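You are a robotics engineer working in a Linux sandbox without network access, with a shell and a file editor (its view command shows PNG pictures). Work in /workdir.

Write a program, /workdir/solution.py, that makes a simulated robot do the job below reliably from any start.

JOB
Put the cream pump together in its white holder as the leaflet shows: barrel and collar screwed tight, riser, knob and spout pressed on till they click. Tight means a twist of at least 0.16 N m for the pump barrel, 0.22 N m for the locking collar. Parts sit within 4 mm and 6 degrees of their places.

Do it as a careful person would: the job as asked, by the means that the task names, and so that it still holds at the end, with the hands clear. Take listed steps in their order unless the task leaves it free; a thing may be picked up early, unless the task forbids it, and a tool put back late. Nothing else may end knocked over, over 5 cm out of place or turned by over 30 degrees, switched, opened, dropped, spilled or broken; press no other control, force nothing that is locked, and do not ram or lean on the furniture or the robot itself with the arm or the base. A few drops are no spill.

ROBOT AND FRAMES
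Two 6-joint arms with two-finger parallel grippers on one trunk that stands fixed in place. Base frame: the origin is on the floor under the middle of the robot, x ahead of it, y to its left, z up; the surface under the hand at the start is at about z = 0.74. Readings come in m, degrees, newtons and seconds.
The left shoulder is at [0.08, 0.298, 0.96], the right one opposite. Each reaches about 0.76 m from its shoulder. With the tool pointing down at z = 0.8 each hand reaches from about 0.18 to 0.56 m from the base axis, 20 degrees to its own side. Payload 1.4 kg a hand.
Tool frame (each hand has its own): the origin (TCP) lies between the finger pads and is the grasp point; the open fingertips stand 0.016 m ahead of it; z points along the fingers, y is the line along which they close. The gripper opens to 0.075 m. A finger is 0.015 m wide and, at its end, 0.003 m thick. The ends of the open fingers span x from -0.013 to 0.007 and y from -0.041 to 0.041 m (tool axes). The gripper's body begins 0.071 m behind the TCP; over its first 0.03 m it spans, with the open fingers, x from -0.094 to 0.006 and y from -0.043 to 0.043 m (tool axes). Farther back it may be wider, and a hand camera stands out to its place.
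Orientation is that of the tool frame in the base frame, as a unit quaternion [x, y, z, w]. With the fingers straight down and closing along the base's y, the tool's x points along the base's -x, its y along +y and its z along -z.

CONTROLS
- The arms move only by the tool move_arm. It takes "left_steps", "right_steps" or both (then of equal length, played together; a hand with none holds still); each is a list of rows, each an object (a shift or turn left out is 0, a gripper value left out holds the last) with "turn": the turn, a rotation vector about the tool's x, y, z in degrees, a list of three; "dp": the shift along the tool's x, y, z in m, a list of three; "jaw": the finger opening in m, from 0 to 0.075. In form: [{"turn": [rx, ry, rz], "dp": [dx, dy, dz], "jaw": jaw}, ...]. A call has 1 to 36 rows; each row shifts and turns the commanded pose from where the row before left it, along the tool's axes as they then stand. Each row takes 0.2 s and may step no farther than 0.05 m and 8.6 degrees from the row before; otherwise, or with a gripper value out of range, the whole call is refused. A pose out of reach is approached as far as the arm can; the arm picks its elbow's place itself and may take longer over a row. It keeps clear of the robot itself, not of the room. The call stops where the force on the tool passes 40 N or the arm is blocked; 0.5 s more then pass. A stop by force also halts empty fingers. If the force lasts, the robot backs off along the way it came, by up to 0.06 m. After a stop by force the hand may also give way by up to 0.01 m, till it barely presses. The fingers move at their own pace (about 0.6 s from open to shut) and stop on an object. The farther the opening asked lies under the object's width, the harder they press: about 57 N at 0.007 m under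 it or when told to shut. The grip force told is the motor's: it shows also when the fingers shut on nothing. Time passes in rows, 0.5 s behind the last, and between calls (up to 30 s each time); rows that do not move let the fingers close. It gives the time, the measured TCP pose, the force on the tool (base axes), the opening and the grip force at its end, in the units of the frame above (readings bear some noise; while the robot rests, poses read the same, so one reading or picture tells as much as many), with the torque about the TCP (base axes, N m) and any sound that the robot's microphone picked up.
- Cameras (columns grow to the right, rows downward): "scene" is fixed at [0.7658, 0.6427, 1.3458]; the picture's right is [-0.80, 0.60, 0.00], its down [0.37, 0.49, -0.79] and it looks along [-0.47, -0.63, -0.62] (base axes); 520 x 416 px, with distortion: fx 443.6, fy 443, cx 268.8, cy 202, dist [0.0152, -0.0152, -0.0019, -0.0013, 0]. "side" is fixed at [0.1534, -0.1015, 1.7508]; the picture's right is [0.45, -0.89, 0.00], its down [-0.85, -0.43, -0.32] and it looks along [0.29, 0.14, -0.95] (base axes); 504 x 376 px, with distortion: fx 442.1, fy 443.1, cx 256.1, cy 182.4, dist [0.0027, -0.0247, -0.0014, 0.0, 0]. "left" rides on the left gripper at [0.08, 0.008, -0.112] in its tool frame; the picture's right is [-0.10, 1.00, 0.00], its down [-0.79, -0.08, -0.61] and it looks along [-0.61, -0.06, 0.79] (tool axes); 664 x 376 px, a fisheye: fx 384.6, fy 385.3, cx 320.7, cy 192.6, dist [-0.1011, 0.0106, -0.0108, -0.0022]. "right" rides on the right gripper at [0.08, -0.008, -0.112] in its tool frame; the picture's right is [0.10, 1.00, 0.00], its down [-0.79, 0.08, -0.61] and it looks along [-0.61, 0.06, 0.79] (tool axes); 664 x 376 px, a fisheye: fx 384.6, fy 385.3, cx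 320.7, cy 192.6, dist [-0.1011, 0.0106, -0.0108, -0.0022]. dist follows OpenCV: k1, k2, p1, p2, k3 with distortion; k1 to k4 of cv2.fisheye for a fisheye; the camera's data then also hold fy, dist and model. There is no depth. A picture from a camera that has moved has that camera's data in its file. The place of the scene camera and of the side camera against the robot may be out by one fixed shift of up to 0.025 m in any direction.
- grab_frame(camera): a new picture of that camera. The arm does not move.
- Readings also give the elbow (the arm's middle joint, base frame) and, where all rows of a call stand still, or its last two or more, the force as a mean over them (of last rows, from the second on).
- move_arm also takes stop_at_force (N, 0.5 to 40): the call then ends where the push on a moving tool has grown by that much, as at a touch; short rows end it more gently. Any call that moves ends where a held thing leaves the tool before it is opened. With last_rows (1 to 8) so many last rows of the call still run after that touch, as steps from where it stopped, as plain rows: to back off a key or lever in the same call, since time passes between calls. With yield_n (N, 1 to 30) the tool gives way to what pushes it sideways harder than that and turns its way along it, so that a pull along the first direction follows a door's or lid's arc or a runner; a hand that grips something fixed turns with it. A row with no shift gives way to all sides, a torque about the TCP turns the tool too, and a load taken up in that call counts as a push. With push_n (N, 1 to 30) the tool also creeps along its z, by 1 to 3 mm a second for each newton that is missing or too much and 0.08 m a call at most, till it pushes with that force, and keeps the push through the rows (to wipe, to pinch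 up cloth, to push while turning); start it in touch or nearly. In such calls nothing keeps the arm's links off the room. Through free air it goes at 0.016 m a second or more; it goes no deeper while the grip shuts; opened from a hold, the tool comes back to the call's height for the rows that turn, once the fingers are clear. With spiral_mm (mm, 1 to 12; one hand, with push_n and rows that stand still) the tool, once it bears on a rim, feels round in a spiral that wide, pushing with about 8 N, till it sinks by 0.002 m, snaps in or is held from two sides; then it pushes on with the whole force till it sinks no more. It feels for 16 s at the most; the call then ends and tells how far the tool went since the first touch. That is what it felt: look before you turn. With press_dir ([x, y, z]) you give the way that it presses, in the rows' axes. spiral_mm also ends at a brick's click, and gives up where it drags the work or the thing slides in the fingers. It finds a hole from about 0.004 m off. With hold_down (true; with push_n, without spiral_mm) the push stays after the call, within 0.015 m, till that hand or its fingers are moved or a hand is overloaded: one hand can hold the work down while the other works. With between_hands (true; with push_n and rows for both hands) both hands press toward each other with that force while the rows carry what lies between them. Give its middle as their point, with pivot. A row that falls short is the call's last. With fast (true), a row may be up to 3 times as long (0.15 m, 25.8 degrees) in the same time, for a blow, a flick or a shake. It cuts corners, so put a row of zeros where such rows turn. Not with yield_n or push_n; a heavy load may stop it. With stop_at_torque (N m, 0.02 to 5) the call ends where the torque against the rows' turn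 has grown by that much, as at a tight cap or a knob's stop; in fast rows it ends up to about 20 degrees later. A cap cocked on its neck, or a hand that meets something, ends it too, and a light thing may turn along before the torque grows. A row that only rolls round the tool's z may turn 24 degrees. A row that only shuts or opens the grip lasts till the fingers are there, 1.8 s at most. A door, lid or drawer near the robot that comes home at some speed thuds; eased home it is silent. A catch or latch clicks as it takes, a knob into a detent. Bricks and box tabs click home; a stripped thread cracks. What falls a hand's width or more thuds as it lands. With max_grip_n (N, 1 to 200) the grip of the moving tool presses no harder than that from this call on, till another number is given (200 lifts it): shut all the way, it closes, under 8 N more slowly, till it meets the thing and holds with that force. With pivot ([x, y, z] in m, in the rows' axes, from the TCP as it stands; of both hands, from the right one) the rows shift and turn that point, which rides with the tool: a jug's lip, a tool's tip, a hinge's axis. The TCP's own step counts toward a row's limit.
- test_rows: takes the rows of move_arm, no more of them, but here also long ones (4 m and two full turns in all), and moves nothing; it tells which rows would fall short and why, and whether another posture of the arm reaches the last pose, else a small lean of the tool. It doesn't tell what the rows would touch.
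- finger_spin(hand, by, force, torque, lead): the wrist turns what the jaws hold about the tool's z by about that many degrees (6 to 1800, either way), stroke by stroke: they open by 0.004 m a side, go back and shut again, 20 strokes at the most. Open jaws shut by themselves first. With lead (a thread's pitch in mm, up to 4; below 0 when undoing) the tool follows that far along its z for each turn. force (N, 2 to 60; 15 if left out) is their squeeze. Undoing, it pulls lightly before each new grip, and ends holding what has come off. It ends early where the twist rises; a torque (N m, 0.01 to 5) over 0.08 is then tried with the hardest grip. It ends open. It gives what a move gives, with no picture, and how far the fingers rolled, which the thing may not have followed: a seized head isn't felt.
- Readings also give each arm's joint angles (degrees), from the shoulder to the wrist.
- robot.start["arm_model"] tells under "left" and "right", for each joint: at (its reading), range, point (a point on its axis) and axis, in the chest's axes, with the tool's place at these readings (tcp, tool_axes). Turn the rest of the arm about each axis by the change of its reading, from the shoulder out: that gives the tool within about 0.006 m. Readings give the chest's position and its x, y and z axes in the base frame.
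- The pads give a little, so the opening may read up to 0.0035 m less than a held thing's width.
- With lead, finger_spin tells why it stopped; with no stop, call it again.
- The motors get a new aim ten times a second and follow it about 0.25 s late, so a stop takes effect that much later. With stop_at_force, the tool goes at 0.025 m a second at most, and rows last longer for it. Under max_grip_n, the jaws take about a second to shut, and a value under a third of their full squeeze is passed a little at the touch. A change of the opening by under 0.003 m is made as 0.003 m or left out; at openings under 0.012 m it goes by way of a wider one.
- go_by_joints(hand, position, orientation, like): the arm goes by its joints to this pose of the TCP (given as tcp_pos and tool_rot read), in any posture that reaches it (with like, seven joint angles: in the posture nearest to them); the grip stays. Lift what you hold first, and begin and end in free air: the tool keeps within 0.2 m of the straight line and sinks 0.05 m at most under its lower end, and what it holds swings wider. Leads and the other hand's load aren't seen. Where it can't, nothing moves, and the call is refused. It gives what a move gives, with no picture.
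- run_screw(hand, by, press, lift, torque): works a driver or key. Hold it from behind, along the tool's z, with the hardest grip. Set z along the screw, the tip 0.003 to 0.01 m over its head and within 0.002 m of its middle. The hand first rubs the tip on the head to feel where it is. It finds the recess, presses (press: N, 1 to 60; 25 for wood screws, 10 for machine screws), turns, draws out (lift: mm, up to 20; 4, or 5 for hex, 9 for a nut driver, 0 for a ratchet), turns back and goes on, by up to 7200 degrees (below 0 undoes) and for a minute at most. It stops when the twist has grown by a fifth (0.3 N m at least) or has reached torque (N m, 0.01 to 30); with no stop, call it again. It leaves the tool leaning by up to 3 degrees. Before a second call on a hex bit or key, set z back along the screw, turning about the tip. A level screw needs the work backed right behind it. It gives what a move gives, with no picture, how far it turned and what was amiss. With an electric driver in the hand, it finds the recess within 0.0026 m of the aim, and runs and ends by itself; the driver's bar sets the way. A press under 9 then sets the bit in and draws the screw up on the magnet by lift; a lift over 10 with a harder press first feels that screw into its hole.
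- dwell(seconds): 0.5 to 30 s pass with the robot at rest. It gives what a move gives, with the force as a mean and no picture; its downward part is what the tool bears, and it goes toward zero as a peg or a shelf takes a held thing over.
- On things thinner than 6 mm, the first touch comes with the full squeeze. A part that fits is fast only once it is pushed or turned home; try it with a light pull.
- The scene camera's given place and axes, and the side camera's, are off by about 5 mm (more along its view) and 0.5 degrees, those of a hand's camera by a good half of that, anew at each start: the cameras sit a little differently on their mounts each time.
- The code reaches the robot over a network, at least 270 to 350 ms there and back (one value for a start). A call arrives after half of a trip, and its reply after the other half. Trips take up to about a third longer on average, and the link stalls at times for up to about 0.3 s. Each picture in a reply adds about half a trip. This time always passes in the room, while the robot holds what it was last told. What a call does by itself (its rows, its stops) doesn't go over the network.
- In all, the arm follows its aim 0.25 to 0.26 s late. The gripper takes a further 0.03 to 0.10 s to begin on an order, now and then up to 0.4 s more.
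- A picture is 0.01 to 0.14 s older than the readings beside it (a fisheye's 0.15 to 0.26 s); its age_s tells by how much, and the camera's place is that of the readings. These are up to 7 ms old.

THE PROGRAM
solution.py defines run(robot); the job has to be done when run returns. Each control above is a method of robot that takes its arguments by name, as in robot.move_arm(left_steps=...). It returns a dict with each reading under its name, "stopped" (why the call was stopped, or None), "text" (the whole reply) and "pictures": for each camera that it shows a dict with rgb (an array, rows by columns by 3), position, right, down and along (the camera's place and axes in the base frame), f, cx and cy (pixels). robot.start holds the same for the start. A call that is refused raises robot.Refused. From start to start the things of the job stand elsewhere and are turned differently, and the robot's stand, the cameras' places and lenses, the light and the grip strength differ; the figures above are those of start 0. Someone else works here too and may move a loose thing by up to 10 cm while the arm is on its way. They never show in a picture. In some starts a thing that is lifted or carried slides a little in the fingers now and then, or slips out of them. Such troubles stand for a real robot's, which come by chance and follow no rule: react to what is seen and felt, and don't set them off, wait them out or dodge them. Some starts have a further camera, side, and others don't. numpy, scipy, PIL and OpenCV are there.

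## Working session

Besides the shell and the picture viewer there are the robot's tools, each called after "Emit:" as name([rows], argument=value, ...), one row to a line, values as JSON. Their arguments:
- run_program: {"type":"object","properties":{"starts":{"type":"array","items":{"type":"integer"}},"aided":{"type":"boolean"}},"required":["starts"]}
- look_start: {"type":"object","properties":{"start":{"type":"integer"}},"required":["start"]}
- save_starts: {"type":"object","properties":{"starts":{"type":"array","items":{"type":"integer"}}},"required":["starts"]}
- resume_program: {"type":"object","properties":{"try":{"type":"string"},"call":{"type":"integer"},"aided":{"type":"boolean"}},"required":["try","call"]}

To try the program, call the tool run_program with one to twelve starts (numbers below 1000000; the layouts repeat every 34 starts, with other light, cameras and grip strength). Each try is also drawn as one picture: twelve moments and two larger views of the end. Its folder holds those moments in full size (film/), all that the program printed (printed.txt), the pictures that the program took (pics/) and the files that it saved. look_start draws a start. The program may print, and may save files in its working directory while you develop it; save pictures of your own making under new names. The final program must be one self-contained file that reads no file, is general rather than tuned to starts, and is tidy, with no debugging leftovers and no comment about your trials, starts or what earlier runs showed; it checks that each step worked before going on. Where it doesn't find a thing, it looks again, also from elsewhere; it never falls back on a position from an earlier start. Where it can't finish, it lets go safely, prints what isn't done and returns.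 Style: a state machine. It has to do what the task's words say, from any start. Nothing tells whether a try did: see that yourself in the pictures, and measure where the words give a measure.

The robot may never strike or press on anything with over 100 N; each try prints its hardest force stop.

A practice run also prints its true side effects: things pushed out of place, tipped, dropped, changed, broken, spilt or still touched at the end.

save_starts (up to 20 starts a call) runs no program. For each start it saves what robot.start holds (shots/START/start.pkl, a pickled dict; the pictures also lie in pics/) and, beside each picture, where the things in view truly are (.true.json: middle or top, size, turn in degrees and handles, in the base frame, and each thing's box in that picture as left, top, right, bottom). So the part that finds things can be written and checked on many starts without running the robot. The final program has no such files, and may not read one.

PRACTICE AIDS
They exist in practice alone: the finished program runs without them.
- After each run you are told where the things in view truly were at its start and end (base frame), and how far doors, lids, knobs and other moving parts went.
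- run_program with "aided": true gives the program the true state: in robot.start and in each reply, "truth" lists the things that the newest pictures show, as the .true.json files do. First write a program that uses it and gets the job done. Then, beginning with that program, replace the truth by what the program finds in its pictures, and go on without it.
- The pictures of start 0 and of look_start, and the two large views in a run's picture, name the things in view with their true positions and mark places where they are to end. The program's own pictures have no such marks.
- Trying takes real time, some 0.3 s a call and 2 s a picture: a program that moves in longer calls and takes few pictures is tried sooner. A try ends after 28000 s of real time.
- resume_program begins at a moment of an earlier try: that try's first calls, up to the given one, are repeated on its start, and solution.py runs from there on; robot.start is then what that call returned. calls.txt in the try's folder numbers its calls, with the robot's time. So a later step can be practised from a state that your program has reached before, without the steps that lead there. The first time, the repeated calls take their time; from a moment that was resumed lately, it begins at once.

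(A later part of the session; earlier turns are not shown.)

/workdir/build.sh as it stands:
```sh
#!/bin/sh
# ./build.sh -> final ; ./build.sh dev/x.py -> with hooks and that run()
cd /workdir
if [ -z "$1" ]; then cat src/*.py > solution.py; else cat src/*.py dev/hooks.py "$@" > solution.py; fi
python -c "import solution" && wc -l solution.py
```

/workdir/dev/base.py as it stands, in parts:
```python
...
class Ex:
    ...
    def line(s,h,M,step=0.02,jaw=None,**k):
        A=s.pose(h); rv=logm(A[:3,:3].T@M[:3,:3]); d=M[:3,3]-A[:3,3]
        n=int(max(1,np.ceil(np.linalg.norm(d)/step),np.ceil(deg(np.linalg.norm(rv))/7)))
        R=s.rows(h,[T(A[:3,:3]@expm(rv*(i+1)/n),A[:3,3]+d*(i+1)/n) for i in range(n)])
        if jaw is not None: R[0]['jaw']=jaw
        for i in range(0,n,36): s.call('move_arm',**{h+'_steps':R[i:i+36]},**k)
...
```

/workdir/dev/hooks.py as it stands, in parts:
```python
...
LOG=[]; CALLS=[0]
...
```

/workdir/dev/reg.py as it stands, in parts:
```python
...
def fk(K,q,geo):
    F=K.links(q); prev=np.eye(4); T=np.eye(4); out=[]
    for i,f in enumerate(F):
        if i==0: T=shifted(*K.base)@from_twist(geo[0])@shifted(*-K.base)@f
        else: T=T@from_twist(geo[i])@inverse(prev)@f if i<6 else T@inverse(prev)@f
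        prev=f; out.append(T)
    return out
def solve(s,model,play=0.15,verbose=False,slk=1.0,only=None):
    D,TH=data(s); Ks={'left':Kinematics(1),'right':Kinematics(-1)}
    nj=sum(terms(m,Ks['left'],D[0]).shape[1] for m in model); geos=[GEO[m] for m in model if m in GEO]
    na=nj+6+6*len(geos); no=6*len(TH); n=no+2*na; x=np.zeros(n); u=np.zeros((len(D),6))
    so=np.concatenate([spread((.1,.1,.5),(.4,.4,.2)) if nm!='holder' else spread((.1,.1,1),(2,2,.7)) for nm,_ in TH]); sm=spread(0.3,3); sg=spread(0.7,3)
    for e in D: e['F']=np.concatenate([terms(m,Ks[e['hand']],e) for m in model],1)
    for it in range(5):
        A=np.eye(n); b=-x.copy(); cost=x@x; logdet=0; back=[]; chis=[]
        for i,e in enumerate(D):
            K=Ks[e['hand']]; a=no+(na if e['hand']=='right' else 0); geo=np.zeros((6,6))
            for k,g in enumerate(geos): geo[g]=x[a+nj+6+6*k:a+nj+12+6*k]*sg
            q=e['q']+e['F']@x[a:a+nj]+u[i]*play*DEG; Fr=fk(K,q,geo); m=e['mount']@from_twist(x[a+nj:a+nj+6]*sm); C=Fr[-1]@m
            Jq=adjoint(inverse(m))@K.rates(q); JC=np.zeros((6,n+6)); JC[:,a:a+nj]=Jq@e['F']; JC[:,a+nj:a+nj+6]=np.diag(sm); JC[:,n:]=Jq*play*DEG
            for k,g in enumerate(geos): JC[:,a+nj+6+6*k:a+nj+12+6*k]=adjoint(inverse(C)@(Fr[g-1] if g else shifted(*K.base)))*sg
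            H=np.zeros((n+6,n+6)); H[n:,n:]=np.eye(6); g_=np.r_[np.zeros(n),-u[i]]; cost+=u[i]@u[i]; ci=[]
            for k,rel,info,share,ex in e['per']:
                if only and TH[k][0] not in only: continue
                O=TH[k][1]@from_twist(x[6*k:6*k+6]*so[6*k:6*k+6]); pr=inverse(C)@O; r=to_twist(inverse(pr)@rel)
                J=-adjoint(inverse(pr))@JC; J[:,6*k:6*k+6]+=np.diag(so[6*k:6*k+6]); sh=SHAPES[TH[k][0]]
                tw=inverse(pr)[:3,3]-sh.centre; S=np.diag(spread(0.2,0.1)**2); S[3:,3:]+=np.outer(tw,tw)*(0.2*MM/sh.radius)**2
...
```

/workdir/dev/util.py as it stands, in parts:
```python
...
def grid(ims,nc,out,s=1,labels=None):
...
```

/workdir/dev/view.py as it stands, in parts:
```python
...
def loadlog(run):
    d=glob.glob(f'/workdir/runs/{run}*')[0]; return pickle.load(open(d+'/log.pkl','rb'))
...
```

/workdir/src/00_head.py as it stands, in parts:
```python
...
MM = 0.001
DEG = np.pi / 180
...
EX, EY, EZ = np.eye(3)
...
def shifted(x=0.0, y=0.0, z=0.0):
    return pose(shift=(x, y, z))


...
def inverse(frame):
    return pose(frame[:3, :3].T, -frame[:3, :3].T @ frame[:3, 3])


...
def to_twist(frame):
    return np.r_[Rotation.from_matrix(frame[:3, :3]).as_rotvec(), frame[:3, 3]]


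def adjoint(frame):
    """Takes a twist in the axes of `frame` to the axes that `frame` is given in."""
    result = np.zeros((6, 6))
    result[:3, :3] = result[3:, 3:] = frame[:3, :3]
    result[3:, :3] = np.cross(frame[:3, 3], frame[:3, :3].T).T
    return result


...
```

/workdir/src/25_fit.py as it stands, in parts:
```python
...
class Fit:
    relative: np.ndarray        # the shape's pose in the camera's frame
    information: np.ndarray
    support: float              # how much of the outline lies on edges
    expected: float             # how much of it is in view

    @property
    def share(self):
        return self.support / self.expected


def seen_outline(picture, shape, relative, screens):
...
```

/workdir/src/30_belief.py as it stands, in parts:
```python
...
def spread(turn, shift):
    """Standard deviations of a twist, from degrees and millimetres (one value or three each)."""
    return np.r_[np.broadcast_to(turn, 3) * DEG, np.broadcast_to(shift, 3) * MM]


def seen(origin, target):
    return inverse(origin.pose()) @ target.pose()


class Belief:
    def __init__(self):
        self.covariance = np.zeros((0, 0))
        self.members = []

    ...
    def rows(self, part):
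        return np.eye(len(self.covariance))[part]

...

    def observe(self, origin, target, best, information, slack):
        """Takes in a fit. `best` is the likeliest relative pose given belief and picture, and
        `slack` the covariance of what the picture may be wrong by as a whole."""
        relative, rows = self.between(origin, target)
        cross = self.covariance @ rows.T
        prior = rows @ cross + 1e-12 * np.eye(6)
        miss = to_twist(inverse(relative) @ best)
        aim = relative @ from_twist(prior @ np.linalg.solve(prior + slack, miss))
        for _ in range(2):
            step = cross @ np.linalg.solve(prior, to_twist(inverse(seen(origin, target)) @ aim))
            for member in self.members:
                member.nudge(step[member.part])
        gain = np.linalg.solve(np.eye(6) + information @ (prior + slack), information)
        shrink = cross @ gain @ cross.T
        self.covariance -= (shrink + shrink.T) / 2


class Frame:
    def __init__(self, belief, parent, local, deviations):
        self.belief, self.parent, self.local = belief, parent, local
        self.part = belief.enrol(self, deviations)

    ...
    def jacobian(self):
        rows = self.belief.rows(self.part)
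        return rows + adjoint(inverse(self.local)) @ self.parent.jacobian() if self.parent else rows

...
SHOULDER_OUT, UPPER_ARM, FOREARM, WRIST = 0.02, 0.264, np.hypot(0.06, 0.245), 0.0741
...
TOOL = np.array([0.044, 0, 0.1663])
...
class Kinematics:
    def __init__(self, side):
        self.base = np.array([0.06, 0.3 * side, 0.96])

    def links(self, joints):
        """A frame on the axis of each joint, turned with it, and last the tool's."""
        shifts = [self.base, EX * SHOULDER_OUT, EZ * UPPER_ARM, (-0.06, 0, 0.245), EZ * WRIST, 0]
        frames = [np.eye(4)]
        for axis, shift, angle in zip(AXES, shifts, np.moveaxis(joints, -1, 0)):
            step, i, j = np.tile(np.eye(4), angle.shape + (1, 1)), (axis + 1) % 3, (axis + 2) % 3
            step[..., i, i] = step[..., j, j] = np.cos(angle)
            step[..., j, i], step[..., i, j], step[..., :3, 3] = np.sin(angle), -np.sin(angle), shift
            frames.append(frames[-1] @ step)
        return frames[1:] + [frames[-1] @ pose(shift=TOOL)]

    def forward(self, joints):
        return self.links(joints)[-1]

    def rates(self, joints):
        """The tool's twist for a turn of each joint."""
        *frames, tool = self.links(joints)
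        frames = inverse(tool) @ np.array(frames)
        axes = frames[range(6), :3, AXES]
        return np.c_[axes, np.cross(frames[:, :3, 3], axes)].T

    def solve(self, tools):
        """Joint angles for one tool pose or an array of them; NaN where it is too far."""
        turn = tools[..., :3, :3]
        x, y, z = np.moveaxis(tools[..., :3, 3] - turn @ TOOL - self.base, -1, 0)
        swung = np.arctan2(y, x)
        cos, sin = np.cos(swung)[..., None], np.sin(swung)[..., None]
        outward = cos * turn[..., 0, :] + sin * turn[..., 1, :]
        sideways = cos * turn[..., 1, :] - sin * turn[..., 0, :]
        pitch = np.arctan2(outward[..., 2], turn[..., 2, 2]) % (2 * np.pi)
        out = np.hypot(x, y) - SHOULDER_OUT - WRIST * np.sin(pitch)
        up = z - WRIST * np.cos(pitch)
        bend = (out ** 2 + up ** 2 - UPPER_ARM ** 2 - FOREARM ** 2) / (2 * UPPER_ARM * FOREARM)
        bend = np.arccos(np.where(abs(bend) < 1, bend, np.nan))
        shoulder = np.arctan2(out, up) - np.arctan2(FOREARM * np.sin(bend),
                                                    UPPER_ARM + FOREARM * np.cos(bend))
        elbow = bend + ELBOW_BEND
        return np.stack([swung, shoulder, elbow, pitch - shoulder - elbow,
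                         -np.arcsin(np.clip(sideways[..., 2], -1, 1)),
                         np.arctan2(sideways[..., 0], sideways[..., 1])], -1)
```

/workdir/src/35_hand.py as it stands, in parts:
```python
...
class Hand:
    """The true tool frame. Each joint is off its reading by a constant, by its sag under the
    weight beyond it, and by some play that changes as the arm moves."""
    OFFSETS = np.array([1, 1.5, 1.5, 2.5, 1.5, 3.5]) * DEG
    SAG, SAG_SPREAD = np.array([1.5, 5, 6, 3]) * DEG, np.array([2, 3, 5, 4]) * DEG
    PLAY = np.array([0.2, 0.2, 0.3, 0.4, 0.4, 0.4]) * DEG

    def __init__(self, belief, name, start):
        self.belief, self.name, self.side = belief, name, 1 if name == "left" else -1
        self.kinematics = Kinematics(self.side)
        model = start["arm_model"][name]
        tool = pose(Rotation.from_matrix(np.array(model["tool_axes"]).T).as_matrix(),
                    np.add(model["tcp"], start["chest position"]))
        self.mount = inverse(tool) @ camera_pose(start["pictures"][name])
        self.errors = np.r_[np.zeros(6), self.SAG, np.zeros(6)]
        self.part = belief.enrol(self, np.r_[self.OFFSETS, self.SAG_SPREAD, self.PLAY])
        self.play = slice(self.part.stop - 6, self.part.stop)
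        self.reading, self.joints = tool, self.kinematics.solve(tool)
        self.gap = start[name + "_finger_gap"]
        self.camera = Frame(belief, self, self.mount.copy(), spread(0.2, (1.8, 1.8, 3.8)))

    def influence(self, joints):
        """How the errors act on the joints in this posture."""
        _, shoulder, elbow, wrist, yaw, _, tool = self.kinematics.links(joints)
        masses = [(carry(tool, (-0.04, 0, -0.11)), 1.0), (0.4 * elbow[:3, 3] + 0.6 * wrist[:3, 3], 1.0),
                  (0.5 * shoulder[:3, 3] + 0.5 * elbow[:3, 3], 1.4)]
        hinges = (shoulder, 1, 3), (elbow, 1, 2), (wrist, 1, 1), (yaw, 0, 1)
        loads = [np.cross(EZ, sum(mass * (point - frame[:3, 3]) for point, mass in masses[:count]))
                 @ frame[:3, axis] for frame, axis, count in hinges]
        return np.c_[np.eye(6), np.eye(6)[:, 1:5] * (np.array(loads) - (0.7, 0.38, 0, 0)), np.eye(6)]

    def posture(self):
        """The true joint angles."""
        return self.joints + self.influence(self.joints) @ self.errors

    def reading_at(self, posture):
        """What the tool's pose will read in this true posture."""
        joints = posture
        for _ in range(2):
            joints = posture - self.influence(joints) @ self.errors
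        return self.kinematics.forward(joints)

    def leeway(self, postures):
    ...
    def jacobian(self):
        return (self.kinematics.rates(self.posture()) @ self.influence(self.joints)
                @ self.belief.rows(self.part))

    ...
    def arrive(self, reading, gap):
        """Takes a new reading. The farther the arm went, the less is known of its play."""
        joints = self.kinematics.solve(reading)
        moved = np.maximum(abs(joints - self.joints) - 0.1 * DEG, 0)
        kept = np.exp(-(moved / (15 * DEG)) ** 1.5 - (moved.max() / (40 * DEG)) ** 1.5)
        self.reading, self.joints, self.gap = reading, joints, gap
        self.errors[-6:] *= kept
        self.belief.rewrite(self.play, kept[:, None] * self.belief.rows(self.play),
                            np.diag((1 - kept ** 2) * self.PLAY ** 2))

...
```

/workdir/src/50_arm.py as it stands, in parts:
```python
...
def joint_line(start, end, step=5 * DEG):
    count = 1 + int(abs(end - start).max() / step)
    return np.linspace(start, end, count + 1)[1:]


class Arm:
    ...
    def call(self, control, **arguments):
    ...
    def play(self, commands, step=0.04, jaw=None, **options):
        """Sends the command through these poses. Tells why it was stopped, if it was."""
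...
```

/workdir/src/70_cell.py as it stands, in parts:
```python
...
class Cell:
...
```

```bash
cd /workdir/dev && python - <<'E'
s=open('reg.py').read()
s=s.replace("q=e['q']+e['F']@x[a:a+nj]+u[i]*play*DEG; Fr=fk(K,q,geo);","q=e['q']+e['F']@x[a:a+nj]+u[i]*play*DEG; Fr=fk(K,q,geo); e['err']=Fr[-1][:3,3]-K.forward(e['q'])[:3,3]; e['tcp']=K.forward(e['q']);")
s=s.replace("sg=spread(0.7,3)","sg=spread(1,7)")
open('reg.py','w').write(s)
E
cat > t17.py <<'E'
from reg import *
base=['off','sag','base']
for s in (0,17):
    ev,cost,u,D,chis=solve(s,base,verbose=True)
    for h in ('left','right'):
        E=np.array([e['err'] for e in D if e['hand']==h])*1e3; print(s,h,E.mean(0),E.std(0),abs(E).max(0))
    if s==0:
      for e,ui,c in list(zip(D,u,chis))[::3]: print(e['run'][:3],e['hand'][0],(e['q']/DEG).round().astype(int),(e['err']*1e3).round(),ui.round(1),np.round(c).astype(int))
E
python t17.py
```

```text
   l off [ 0.02  0.44 -0.11  1.19  0.08  0.17]
   l sag [0.17 0.07 0.48 0.5 ]
   l mount [-0.09  0.04  0.03  0.25 -1.25  1.61]
   l geo 0 [ 0.31 -1.49  0.01 11.4   0.64 -3.94]
   r off [-0.06  0.31 -0.26  0.99 -0.07 -1.07]
   r sag [ 0.14 -0.13  0.54  0.21]
   r mount [-0.08  0.29  0.27 -3.39  1.09  5.67]
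   r geo 0 [-0.37 -0.84 -0.02  7.28  2.28 -3.66]
   left board [ 0.   0.1  0.3  0.8 -0.7  0.2]
   left board [-0.1 -0.1  0.  -1.6 -0.3 -0.4]
   collar [ 0.   0.2  0.   0.1 -0.   0.4]
   knob [ 0.  -0.   0.  -0.6 -0.4 -0.4]
   plunger [-0.1 -0.1  0.   0.4  0.6  0.3]
   spout [-0.1  0.   0.2  1.  -0.4 -0.2]
   holder [ 0.1 -0.1 -0.  -0.2  0.4 -0.2]
0 left [ 0.435  4.852 -4.156] [2.464 5.194 4.302] [ 6.936 14.906 13.399]
0 right [ 0.486 -1.644 -1.766] [2.403 3.617 3.056] [ 5.274  8.481 10.252]
004 l [ 6 21 85 76 16 -7] [-1. -1.  2.] [-0.2 -0.  -0.1 -0.1 -0.3 -0.1] [28  4  1 14]
004 l [ 4 30 76 78 11 81] [-1. -1.  2.] [-0.2 -0.1 -0.1 -0.1 -0.2 -0.2] [49 20  6 22]
004 l [ -8  16  99  61   2 -70] [-3.  3. -2.] [-0.1  0.  -0.   0.  -0.2  0.2] [ 2  1  1 18]
004 l [-32 -23 135  45 -20 -85] [-2.  8. -8.] [-0.  -0.2  0.2  0.2  0.1 -0.2] [14  0  6  8]
004 l [-17  15  92  69 -15 104] [-1.  2. -3.] [-0.1  0.1 -0.   0.   0.1  0.1] [18  2  0  6  4]
004 l [ -5  30  82  66   2 -73] [-2.  2. -1.] [-0.1 -0.  -0.   0.1 -0.1  0.2] [5 2]
004 l [-36   2 114  45   7 -55] [-0.  9. -7.] [-0.1 -0.1  0.1  0.1  0.  -0.1] [ 2  8  1  1  2  3 16]
004 l [-48   5 114  34  -4 -74] [  3.  12. -11.] [ 0.3 -0.   0.  -0.   0.2 -0.1] [ 2  1  1  8  2 46]
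004 l [-22  28  83  65  20  39] [-1.  6. -2.] [-0.1  0.  -0.  -0.  -0.   0. ] [ 7  2  1  1  0 12]
004 l [-29  49  57  74  18 -84] [ 3.  9. -6.] [ 0.2  0.1 -0.  -0.2  0.   0.1] [ 1 10 10 50]
004 r [-12  23  87  72 -19 -78] [1. 3. 0.] [ 0.   0.1 -0.1 -0.  -0.  -0. ] [8 0 0 3 2]
004 r [ -31   19   97   72  -26 -105] [4. 6. 1.] [ 0.1  0.1 -0.  -0.2 -0.  -0. ] [6 1 1 2]
004 r [ 6 26 88 69 -5 95] [-3.  1.  0.] [ 0.1  0.  -0.1  0.1 -0.  -0. ] [9 1 2]
004 r [ 34   0 113  63  15  80] [-3. -5. -2.] [-0.   0.1  0.1  0.1 -0.2  0. ] [13  1  1  2 12]
004 r [ 13   8  97  72   2 -36] [-0. -1.  1.] [ 0.1 -0.   0.   0.1  0.1 -0.2] [3 2 5]
004 r [ 28  22  84  82  24 -66] [ 3. -1.  2.] [-0.  -0.1 -0.1  0.1 -0.   0. ] [2 0 1 9]
004 r [48 49 51 78 19  8] [ 4. -7. -3.] [ 0.1  0.2 -0.1 -0.2  0.1 -0.2] [ 2  1  0 11]
004 r [ 46  16 104  42   7 -36] [ 3. -5. -4.] [ 0.1 -0.1  0.1  0.  -0.1  0.1] [0 1 5]
004 r [ 26  39  61  78 -18 100] [-2. -4. -5.] [-0.1  0.   0.1 -0.   0.   0. ] [ 9  2  1 11 41]
004 r [ 29  40  75  57 -17  32] [ 2. -7. -5.] [-0.2  0.2 -0.  -0.1  0.1 -0.3] [ 6 30  5 31]
005 l [ 0 37 91 72 -5  5] [2. 1. 6.] [ 0.  -0.1 -0.   0.1  0.   0. ] [1 3]
005 l [-22   3 135  42 -32 -87] [-0.  6. -1.] [0. 0. 0. 0. 0. 0.] []
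005 l [ -17   30  108   23  -35 -101] [-0.  5. -6.] [ 0.  -0.1 -0.1  0.1  0.1  0.1] [9]
005 l [ 21  16 127  25  19 106] [-1. -3. -5.] [ 0.3  0.1  0.   0.  -0.  -0. ] [7 2]
005 l [-33  45  81  71  12 -34] [ 3.  9. -1.] [-0.1  0.3 -0.1 -0.1 -0.4  0.1] [5 4]
005 l [-26  16 125  30  29  32] [ 1.  8. -3.] [ 0.1 -0.2  0.1  0.1  0.2 -0.3] [5 0 2]
005 l [-26  32 113 -15 -18 -28] [  2.   7. -12.] [-0.  -0.1 -0.  -0.   0.  -0. ] [1 2]
005 l [ 5 34 78 69 10 94] [-2.  1.  1.] [ 0.2 -0.2 -0.1  0.1 -0.   0.2] [9 3]
005 l [-34  56  63  31  -9  17] [ 1. 10. -9.] [-0.1 -0.1 -0.1 -0.1  0.1 -0. ] [19  4  5  7  4]
005 l [-33  51  74  23 -17 -70] [  2.  12. -12.] [ 0.1  0.  -0.1 -0.2 -0.   0.3] [8 5 0 9]
005 l [ -59   52   75   57  -49 -101] [ 7. 12. -5.] [-0.2 -0.  -0.2 -0.2 -0.   0. ] [ 162 8856]
005 r [  6  -1 146  14   0 -49] [ 0. -1. -3.] [-0.  -0.1  0.2  0.1 -0.   0. ] [5 1]
005 r [ 10  40  65  77   0 -24] [ 1. -3.  2.] [-0.1 -0.1 -0.1 -0.   0.1 -0.1] [3 1 3]
005 r [  9  40  64  76   0 -24] [ 0. -2.  1.] [-0.  -0.  -0.1 -0.  -0.1  0.1] [ 4 14  5  6]
005 r [30 50 77 34 44 70] [-0. -6. -4.] [-0.  -0.1 -0.1 -0.  -0.   0. ] [6 2]
005 r [ -4  47  67  79 -10 -98] [ 2. -1.  4.] [-0.3 -0.4 -0.1  0.1  0.2 -0.1] [29 16  4]
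005 r [ 26  63  54  67 -21  68] [ 0. -5. -5.] [ 0.1  0.2 -0.  -0.4  0.1 -0.1] [ 4 22  9 41]
005 r [49 41 92 33 34 72] [ 0. -4. -6.] [ 0.6 -0.  -0.3 -0.2 -0.1  0.1] [ 46 117 387]
008 l [-20  37  67  62  21 -89] [-0.  5. -7.] [-0.   0.   0.  -0.1 -0.   0. ] [2 2 9]
008 l [  6  34  66  78 -20  95] [-1.  1. -0.] [ 0.2 -0.1 -0.1 -0.  -0.2  0. ] [3]
008 l [-40 -28 153  22 -35  94] [ 4.  6. -8.] [ 0.   0.1  0.   0.  -0.1  0. ] [0 0 1 1 5]
008 r [ 20  39  64  64 -20  92] [-2. -3. -5.] [-0.1 -0.1  0.1  0.1 -0.1  0. ] [4 0 3 4]
008 r [ -5  34  68  77  20 -92] [1. 1. 1.] [-0.1 -0.1 -0.1 -0.   0.2 -0.1] [ 3 43]
008 r [ 40 -27 152  22  36 -91] [ 5. -1. -4.] [-0.1  0.   0.2 -0.1 -0.  -0. ] [25  6  0  0  2  3  6]
   l off [ 0.04  0.27 -0.28  0.02  0.28  0.96]
   l sag [0.38 1.55 0.27 0.75]
   l mount [ 0.07  0.14  0.11  1.6   2.94 -2.29]
   l geo 0 [-0.12 -0.59  0.01 -1.87  0.79 -1.81]
   r off [-0.02  0.24 -0.03 -0.49 -0.12  1.61]
   r sag [0.41 0.78 0.81 0.85]
   r mount [-0.38 -0.06  0.05 -1.31 -0.45 -4.82]
   r geo 0 [-0.25 -0.45 -0.01 -5.45 -4.73  3.11]
   left board [-0.2 -0.1  0.   0.8 -0.2  0. ]
   left board [-0.3 -0.1  0.  -1.5 -0.4 -0.3]
   collar [-0.   0.   0.   0.5  0.5  0. ]
   knob [ 0.   0.   0.   1.  -0.3 -0.2]
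   plunger [-0.1 -0.  -0.  -0.2  0.3  0.2]
   spout [-0.   0.   0.1  0.9 -0.2 -0.1]
   body [-0.   0.  -0.   0.5 -1.3  0.3]
17 left [ 0.154 -0.189 -0.108] [1.892 1.541 1.453] [4.21  3.392 3.418]
17 right [-0.925 -1.43   0.822] [3.258 3.081 2.198] [6.454 6.555 4.755]
```

```bash
cd /workdir && python - <<'E'
s=open('src/30_belief.py').read()
s=s.replace('''    def __init__(self, side):
        self.base = np.array([0.06, 0.3 * side, 0.96])
''','''    def __init__(self, base):
        self.base = base
''')
s=s.replace("shifts = [self.base, EX * SHOULDER_OUT,","shifts = [0, EX * SHOULDER_OUT,").replace("        frames = [np.eye(4)]\n","        frames = [self.base]\n")
s=s.replace('''        turn = tools[..., :3, :3]
        x, y, z = np.moveaxis(tools[..., :3, 3] - turn @ TOOL - self.base, -1, 0)''','''        tools = inverse(self.base) @ tools
        turn = tools[..., :3, :3]
        x, y, z = np.moveaxis(tools[..., :3, 3] - turn @ TOOL, -1, 0)''')
s=s.replace('''    def observe(self, origin''','''    def constrain(self, rows, deviation):
        """Takes in that these functions of the state are right to within `deviation`."""
        cross = self.covariance @ rows.T
        self.covariance -= cross @ np.linalg.solve(rows @ cross + deviation ** 2 * np.eye(len(rows)), cross.T)

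    def observe(self, origin''')
open('src/30_belief.py','w').write(s)
s=open('src/35_hand.py').read()
s=s.replace('''    """The true tool frame. Each joint is off its reading by a constant, by its sag under the
    weight beyond it, and by some play that changes as the arm moves."""
    OFFSETS = np.array([1, 1.5, 1.5, 2.5, 1.5, 3.5]) * DEG
    SAG, SAG_SPREAD = np.array([1.5, 5, 6, 3]) * DEG, np.array([2, 3, 5, 4]) * DEG
    PLAY = np.array([0.2, 0.2, 0.3, 0.4, 0.4, 0.4]) * DEG
''','''    """The true tool frame. The arm's base is a little off its place, and each joint is off its
    reading by a constant, by its sag under the weight beyond it, and by some play that changes
    as the arm moves."""
    OFFSETS = np.array([0.1, 1.5, 1.5, 2.5, 1.5, 3.5]) * DEG
    SAG, SAG_SPREAD = np.array([1, 3.5, 5, 5]) * DEG, np.array([1, 4, 4, 4]) * DEG
    PLAY = np.array([0.2, 0.2, 0.2, 0.25, 0.25, 0.25]) * DEG
''')
s=s.replace('''        self.kinematics = Kinematics(self.side)
''','''        self.nominal = Kinematics(shifted(0.06, 0.3 * self.side, 0.96))
        self.base = Frame(belief, None, self.nominal.base, spread(1.2, 10))
''')
s=s.replace('''        self.reading, self.joints = tool, self.kinematics.solve(tool)
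''','''        self.joints = np.array([0, 30, 100, 50, 0, 0]) * DEG
        belief.constrain(self.jacobian()[3:], 4 * MM)
        self.reading, self.joints = tool, self.nominal.solve(tool)
''')
s=s.replace('''    def influence(self, joints):''','''    @property
    def kinematics(self):
        return Kinematics(self.base.local)

    def influence(self, joints):''')
s=s.replace("yaw, _, tool = self.kinematics.links(joints)","yaw, _, tool = self.nominal.links(joints)")
s=s.replace("        return self.kinematics.forward(joints)\n","        return self.nominal.forward(joints)\n")
s=s.replace('''        return (self.kinematics.rates(self.posture()) @ self.influence(self.joints)
                @ self.belief.rows(self.part))''','''        joints = self.kinematics.rates(self.posture()) @ self.influence(self.joints)
        return joints @ self.belief.rows(self.part) + adjoint(seen(self, self.base)) @ self.base.jacobian()''')
s=s.replace("        joints = self.kinematics.solve(reading)","        joints = self.nominal.solve(reading)")
open('src/35_hand.py','w').write(s)
E
sed -i 's/Kinematics(1)/Kinematics(shifted(.06,.3,.96))/; s/Kinematics(-1)/Kinematics(shifted(.06,-.3,.96))/; s/shifted(\*K.base)@from_twist(geo\[0\])@shifted(\*-K.base)/K.base@from_twist(geo[0])@inverse(K.base)/; s/shifted(\*K.base)/K.base/' dev/reg.py
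cat > dev/x2.py <<'E'
def experiment(robot):
    c=Cell(robot); Q={'left':np.array([-25,40,75,55,12,35])*DEG,'right':np.array([5,5,135,0,-10,60])*DEG}
    for a in c.arms: a.play([a.hand.nominal.forward(q) for q in joint_line(a.hand.joints,Q[a.name])])
    def both(d,still=0):
        k={}
        for a in c.arms:
            g=a.hand.nominal.forward(Q[a.name]+d); t=to_twist(inverse(a.command)@g); a.command=g
            k[a.name+'_steps']=[{'turn':(t[:3]/DEG).tolist(),'dp':t[3:].tolist()}]+[{'dp':[0,0,0]}]*still
        r=c.arms[0].call('move_arm',**k)
        LOG.append(('j',d.copy(),r['time_s'],{a.name:a.hand.joints-Q[a.name] for a in c.arms}))
    s=np.ones(6)*DEG
    for v in list(np.arange(0,2,.15))+[1.95]*3+list(np.arange(1.95,-2,-.15))+[-1.95]*3+list(np.arange(-1.95,.1,.15)): both(v*s)
    for v in (2,2,2,0,0,0,-2,-2,-2,0,0,0): both(v*s)
    c.arms[0].call('dwell',seconds=10); both(0*s)
    for v in (1,-.8,.65,-.5,.4,-.3,.2,-.1,0,0): both(v*s)
E
./build.sh dev/xbase.py dev/x2.py
```

```text
1382 solution.py
```

Emit:
run_program(starts=[0])

```text
start 0: the program ran to its end; ended at 106 s after 87 calls; force stops 0; side effects: none; picture: runs/009_start0/film.png
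truly, at the start (base frame, m): valve body middle [0.329, 0.316, 0.767], turned -8.0 degrees; valve ball middle [0.53, 0.302, 0.755], turned 159.0 degrees; valve ball middle [0.406, 0.387, 0.747], turned 130.0 degrees; return spring middle [0.296, 0.065, 0.767], turned -22.0 degrees; pump plunger middle [0.62, 0.127, 0.777], turned 12.0 degrees; cover plate middle [0.347, -0.291, 0.754], turned 133.0 degrees; pump barrel middle [0.465, 0.327, 0.798], turned -75.0 degrees; riser tube middle [0.452, -0.24, 0.808], turned -81.0 degrees; locking collar middle [0.6, 0.008, 0.75], turned -3.0 degrees; pump knob middle [0.596, -0.149, 0.752], turned 122.0 degrees; pump spout middle [0.465, -0.313, 0.779], turned -81.0 degrees; drying board middle [0.448, 0.245, 0.752], turned -90.0 degrees; drying board middle [0.403, -0.248, 0.76], turned -81.0 degrees; red plug middle [0.384, 0.558, 0.747], turned -90.0 degrees; green plug middle [0.3, 0.558, 0.747], turned -90.0 degrees; yellow price ticket middle [0.45, -0.729, 0.77], turned -90.0 degrees
truly, at the end (base frame, m): valve body middle [0.329, 0.316, 0.767], turned -8.0 degrees; valve ball middle [0.53, 0.302, 0.755], turned 159.0 degrees; valve ball middle [0.406, 0.387, 0.747], turned 130.0 degrees; return spring middle [0.296, 0.065, 0.767], turned -22.0 degrees; pump plunger middle [0.62, 0.127, 0.777], turned 12.0 degrees; cover plate middle [0.347, -0.291, 0.754], turned 133.0 degrees; pump barrel middle [0.465, 0.327, 0.798], turned -75.0 degrees; riser tube middle [0.452, -0.24, 0.808], turned -81.0 degrees; locking collar middle [0.6, 0.008, 0.75], turned -3.0 degrees; pump knob middle [0.596, -0.149, 0.752], turned 122.0 degrees; pump spout middle [0.465, -0.313, 0.779], turned -81.0 degrees; drying board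 middle [0.403, -0.248, 0.76], turned -81.0 degrees; drying board middle [0.448, 0.245, 0.752], turned -90.0 degrees; leaflet middle [0.77, 0.115, 0.873], turned -86.0 degrees
```

```bash
cd /workdir/dev && cat > plot.py <<'E'
import numpy as np, cv2
COL=[(200,0,0),(0,150,0),(0,0,220),(200,140,0),(150,0,200),(0,160,160),(0,0,0)]
def plot(series,w=600,h=260,title='',x=None):
    im=np.full((h,w,3),255,np.uint8); lo=min(np.min(s) for s in series); hi=max(np.max(s) for s in series); hi+=1e-9
    Y=lambda v:(h-15-(np.asarray(v)-lo)/(hi-lo)*(h-35))
    step=10**np.floor(np.log10((hi-lo)/2)); step*=1 if (hi-lo)/step<10 else 2
    for v in np.arange(np.ceil(lo/step),hi/step)*step:
        cv2.line(im,(0,int(Y(v))),(w,int(Y(v))),(225,225,225)); cv2.putText(im,'%g'%round(v,6),(2,int(Y(v))),0,0.35,(90,90,90))
    for s,c in zip(series,COL):
        xx=np.arange(len(s)) if x is None else np.asarray(x); X=30+(xx-xx.min())/(xx.max()-xx.min())*(w-40); P=np.c_[X,Y(s)].round().astype(np.int32)
        cv2.polylines(im,[P],False,c,1,cv2.LINE_AA)
        for p in P: cv2.circle(im,tuple(p),2,c,-1)
    cv2.putText(im,title,(60,14),0,0.45,(0,0,0)); return im
E
cat > t18.py <<'E'
from view import *
from plot import plot
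L=loadlog('009'); J=[e for e in L if e[0]=='j']; d=np.array([e[1] for e in J])/DEG; ims=[]
for j in range(6): ims.append(plot([d[:,j]]+[np.array([e[3][h][j] for e in J])/DEG for h in('left','right')],620,330,f'J{j+1} cmd red, left green, right blue'))
grid(ims,3,'/workdir/tmp/a.png',1,['']*6); print(np.diff([e[2] for e in J]).mean())
E
python t18.py
```

```text
1.180722891566265
```

View /workdir/tmp/a.png

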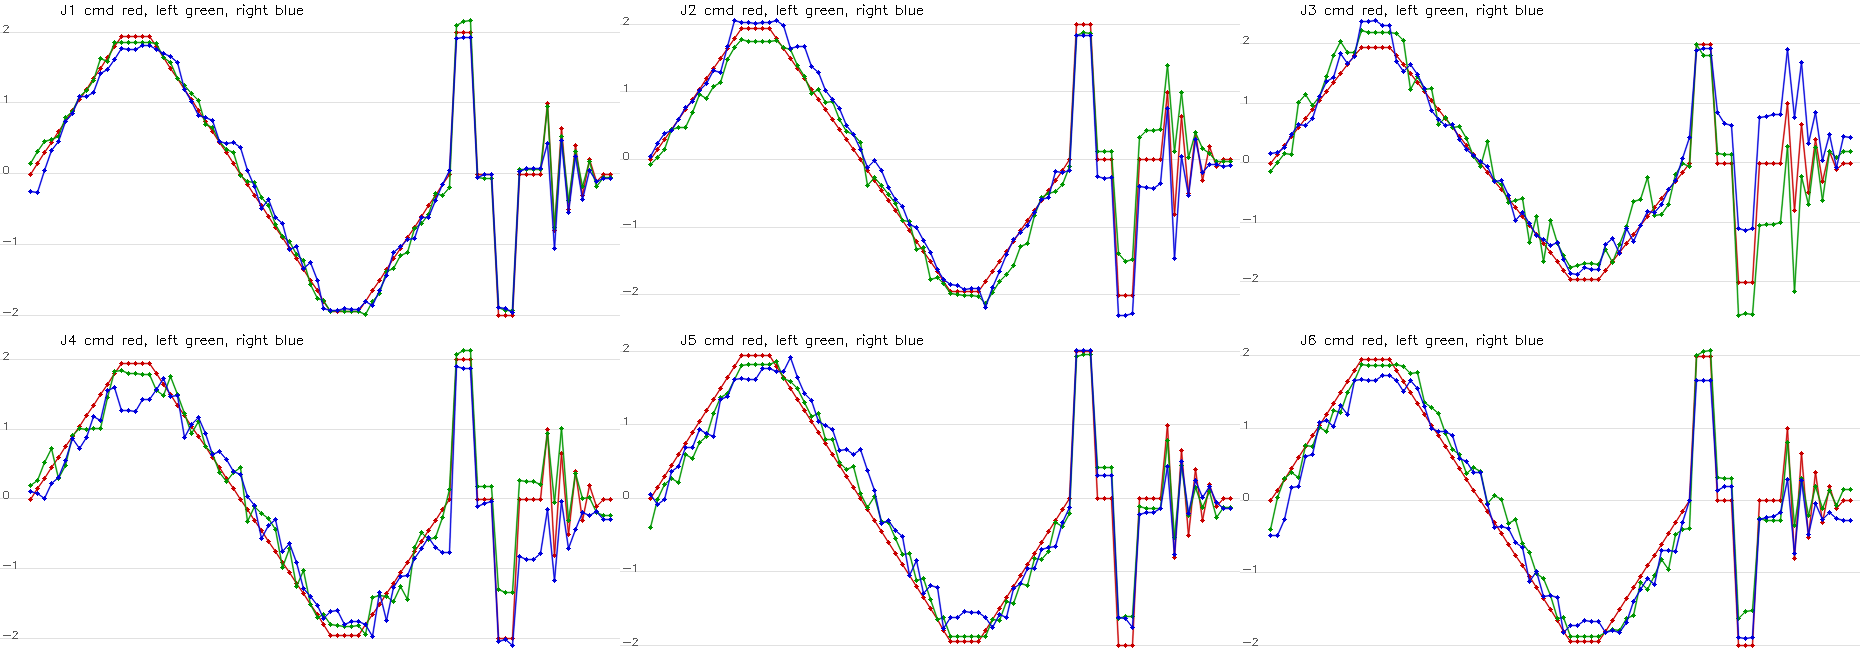

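```bash
cd /workdir/dev && cat > t18.py <<'E'
from view import *
from plot import plot
L=loadlog('009'); J=[e for e in L if e[0]=='j']; ims=[]
Q={'left':np.array([-25,40,75,55,12,35])*DEG,'right':np.array([5,5,135,0,-10,60])*DEG}; K=Kinematics(np.eye(4))
C=[e for e in L if e[0]=='call' and e[2]=='move_arm'][2:]
for h in Q:
    E=np.array([(K.forward(Q[h]+e[3][h])-K.forward(Q[h]+e[1]))[:3,3] for e in J])*1e3
    ims.append(plot(E.T,620,330,h+' tcp - command, mm (x red y green z blue)')); print(h,E[:65].std(0),np.diff(E[:65],axis=0).std(0))
    E=np.array([to_twist(inverse(K.forward(Q[h]+e[1]))@K.forward(Q[h]+e[3][h]))[:3] for e in J])/DEG
    ims.append(plot(E.T,620,330,h+' turn, deg'))
    ims.append(plot(np.array([e[4][h+'_force'] for e in C]).T,620,330,'force'))
grid(ims,3,'/workdir/tmp/a.png',1,['']*6); print(C[5][4]['text'])
E
python t18.py
```

```text
left [0.86  0.636 1.042] [0.824 0.544 0.892]
right [0.939 0.618 1.321] [0.901 0.559 0.876]
time_s: 12.9
left_tcp_pos: [0.4523, 0.1114, 0.86]
left_tool_rot: [0.502, 0.855, -0.102, 0.079]
left_force: [1.4, -1.5, 0.7]
left_wrist_torque: [0.07, 0.0, 0.06]
left_finger_gap: 0.075
left_finger_force: 0.1
left_joint angles: [24.3, 40.5, 0.0, 76.1, 55.5, 77.5, -35.7]
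left_elbow: [0.2349, 0.221, 1.161]
right_tcp_pos: [0.4239, -0.1984, 0.8725]
right_tool_rot: [0.411, 0.849, 0.242, 0.23]
right_force: [1.4, -0.9, 1.2]
right_wrist_torque: [0.02, 0.02, 0.04]
right_finger_gap: 0.075
right_finger_force: 0.1
right_joint angles: [5.8, 5.7, 0.0, 135.7, 0.6, 80.7, 60.6]
right_elbow: [0.1061, -0.2951, 1.2231]
left joints allow a turn about the tool's z of: [80.0, -160.0]
right joints allow a turn about the tool's z of: [50.0, -190.0]
chest position: [0.0001, 0.0, 0.96]
chest axes: [[1.0, 0.0, 0.0], [0.0, 1.0, 0.0], [0.0, 0.0, 1.0]]
```

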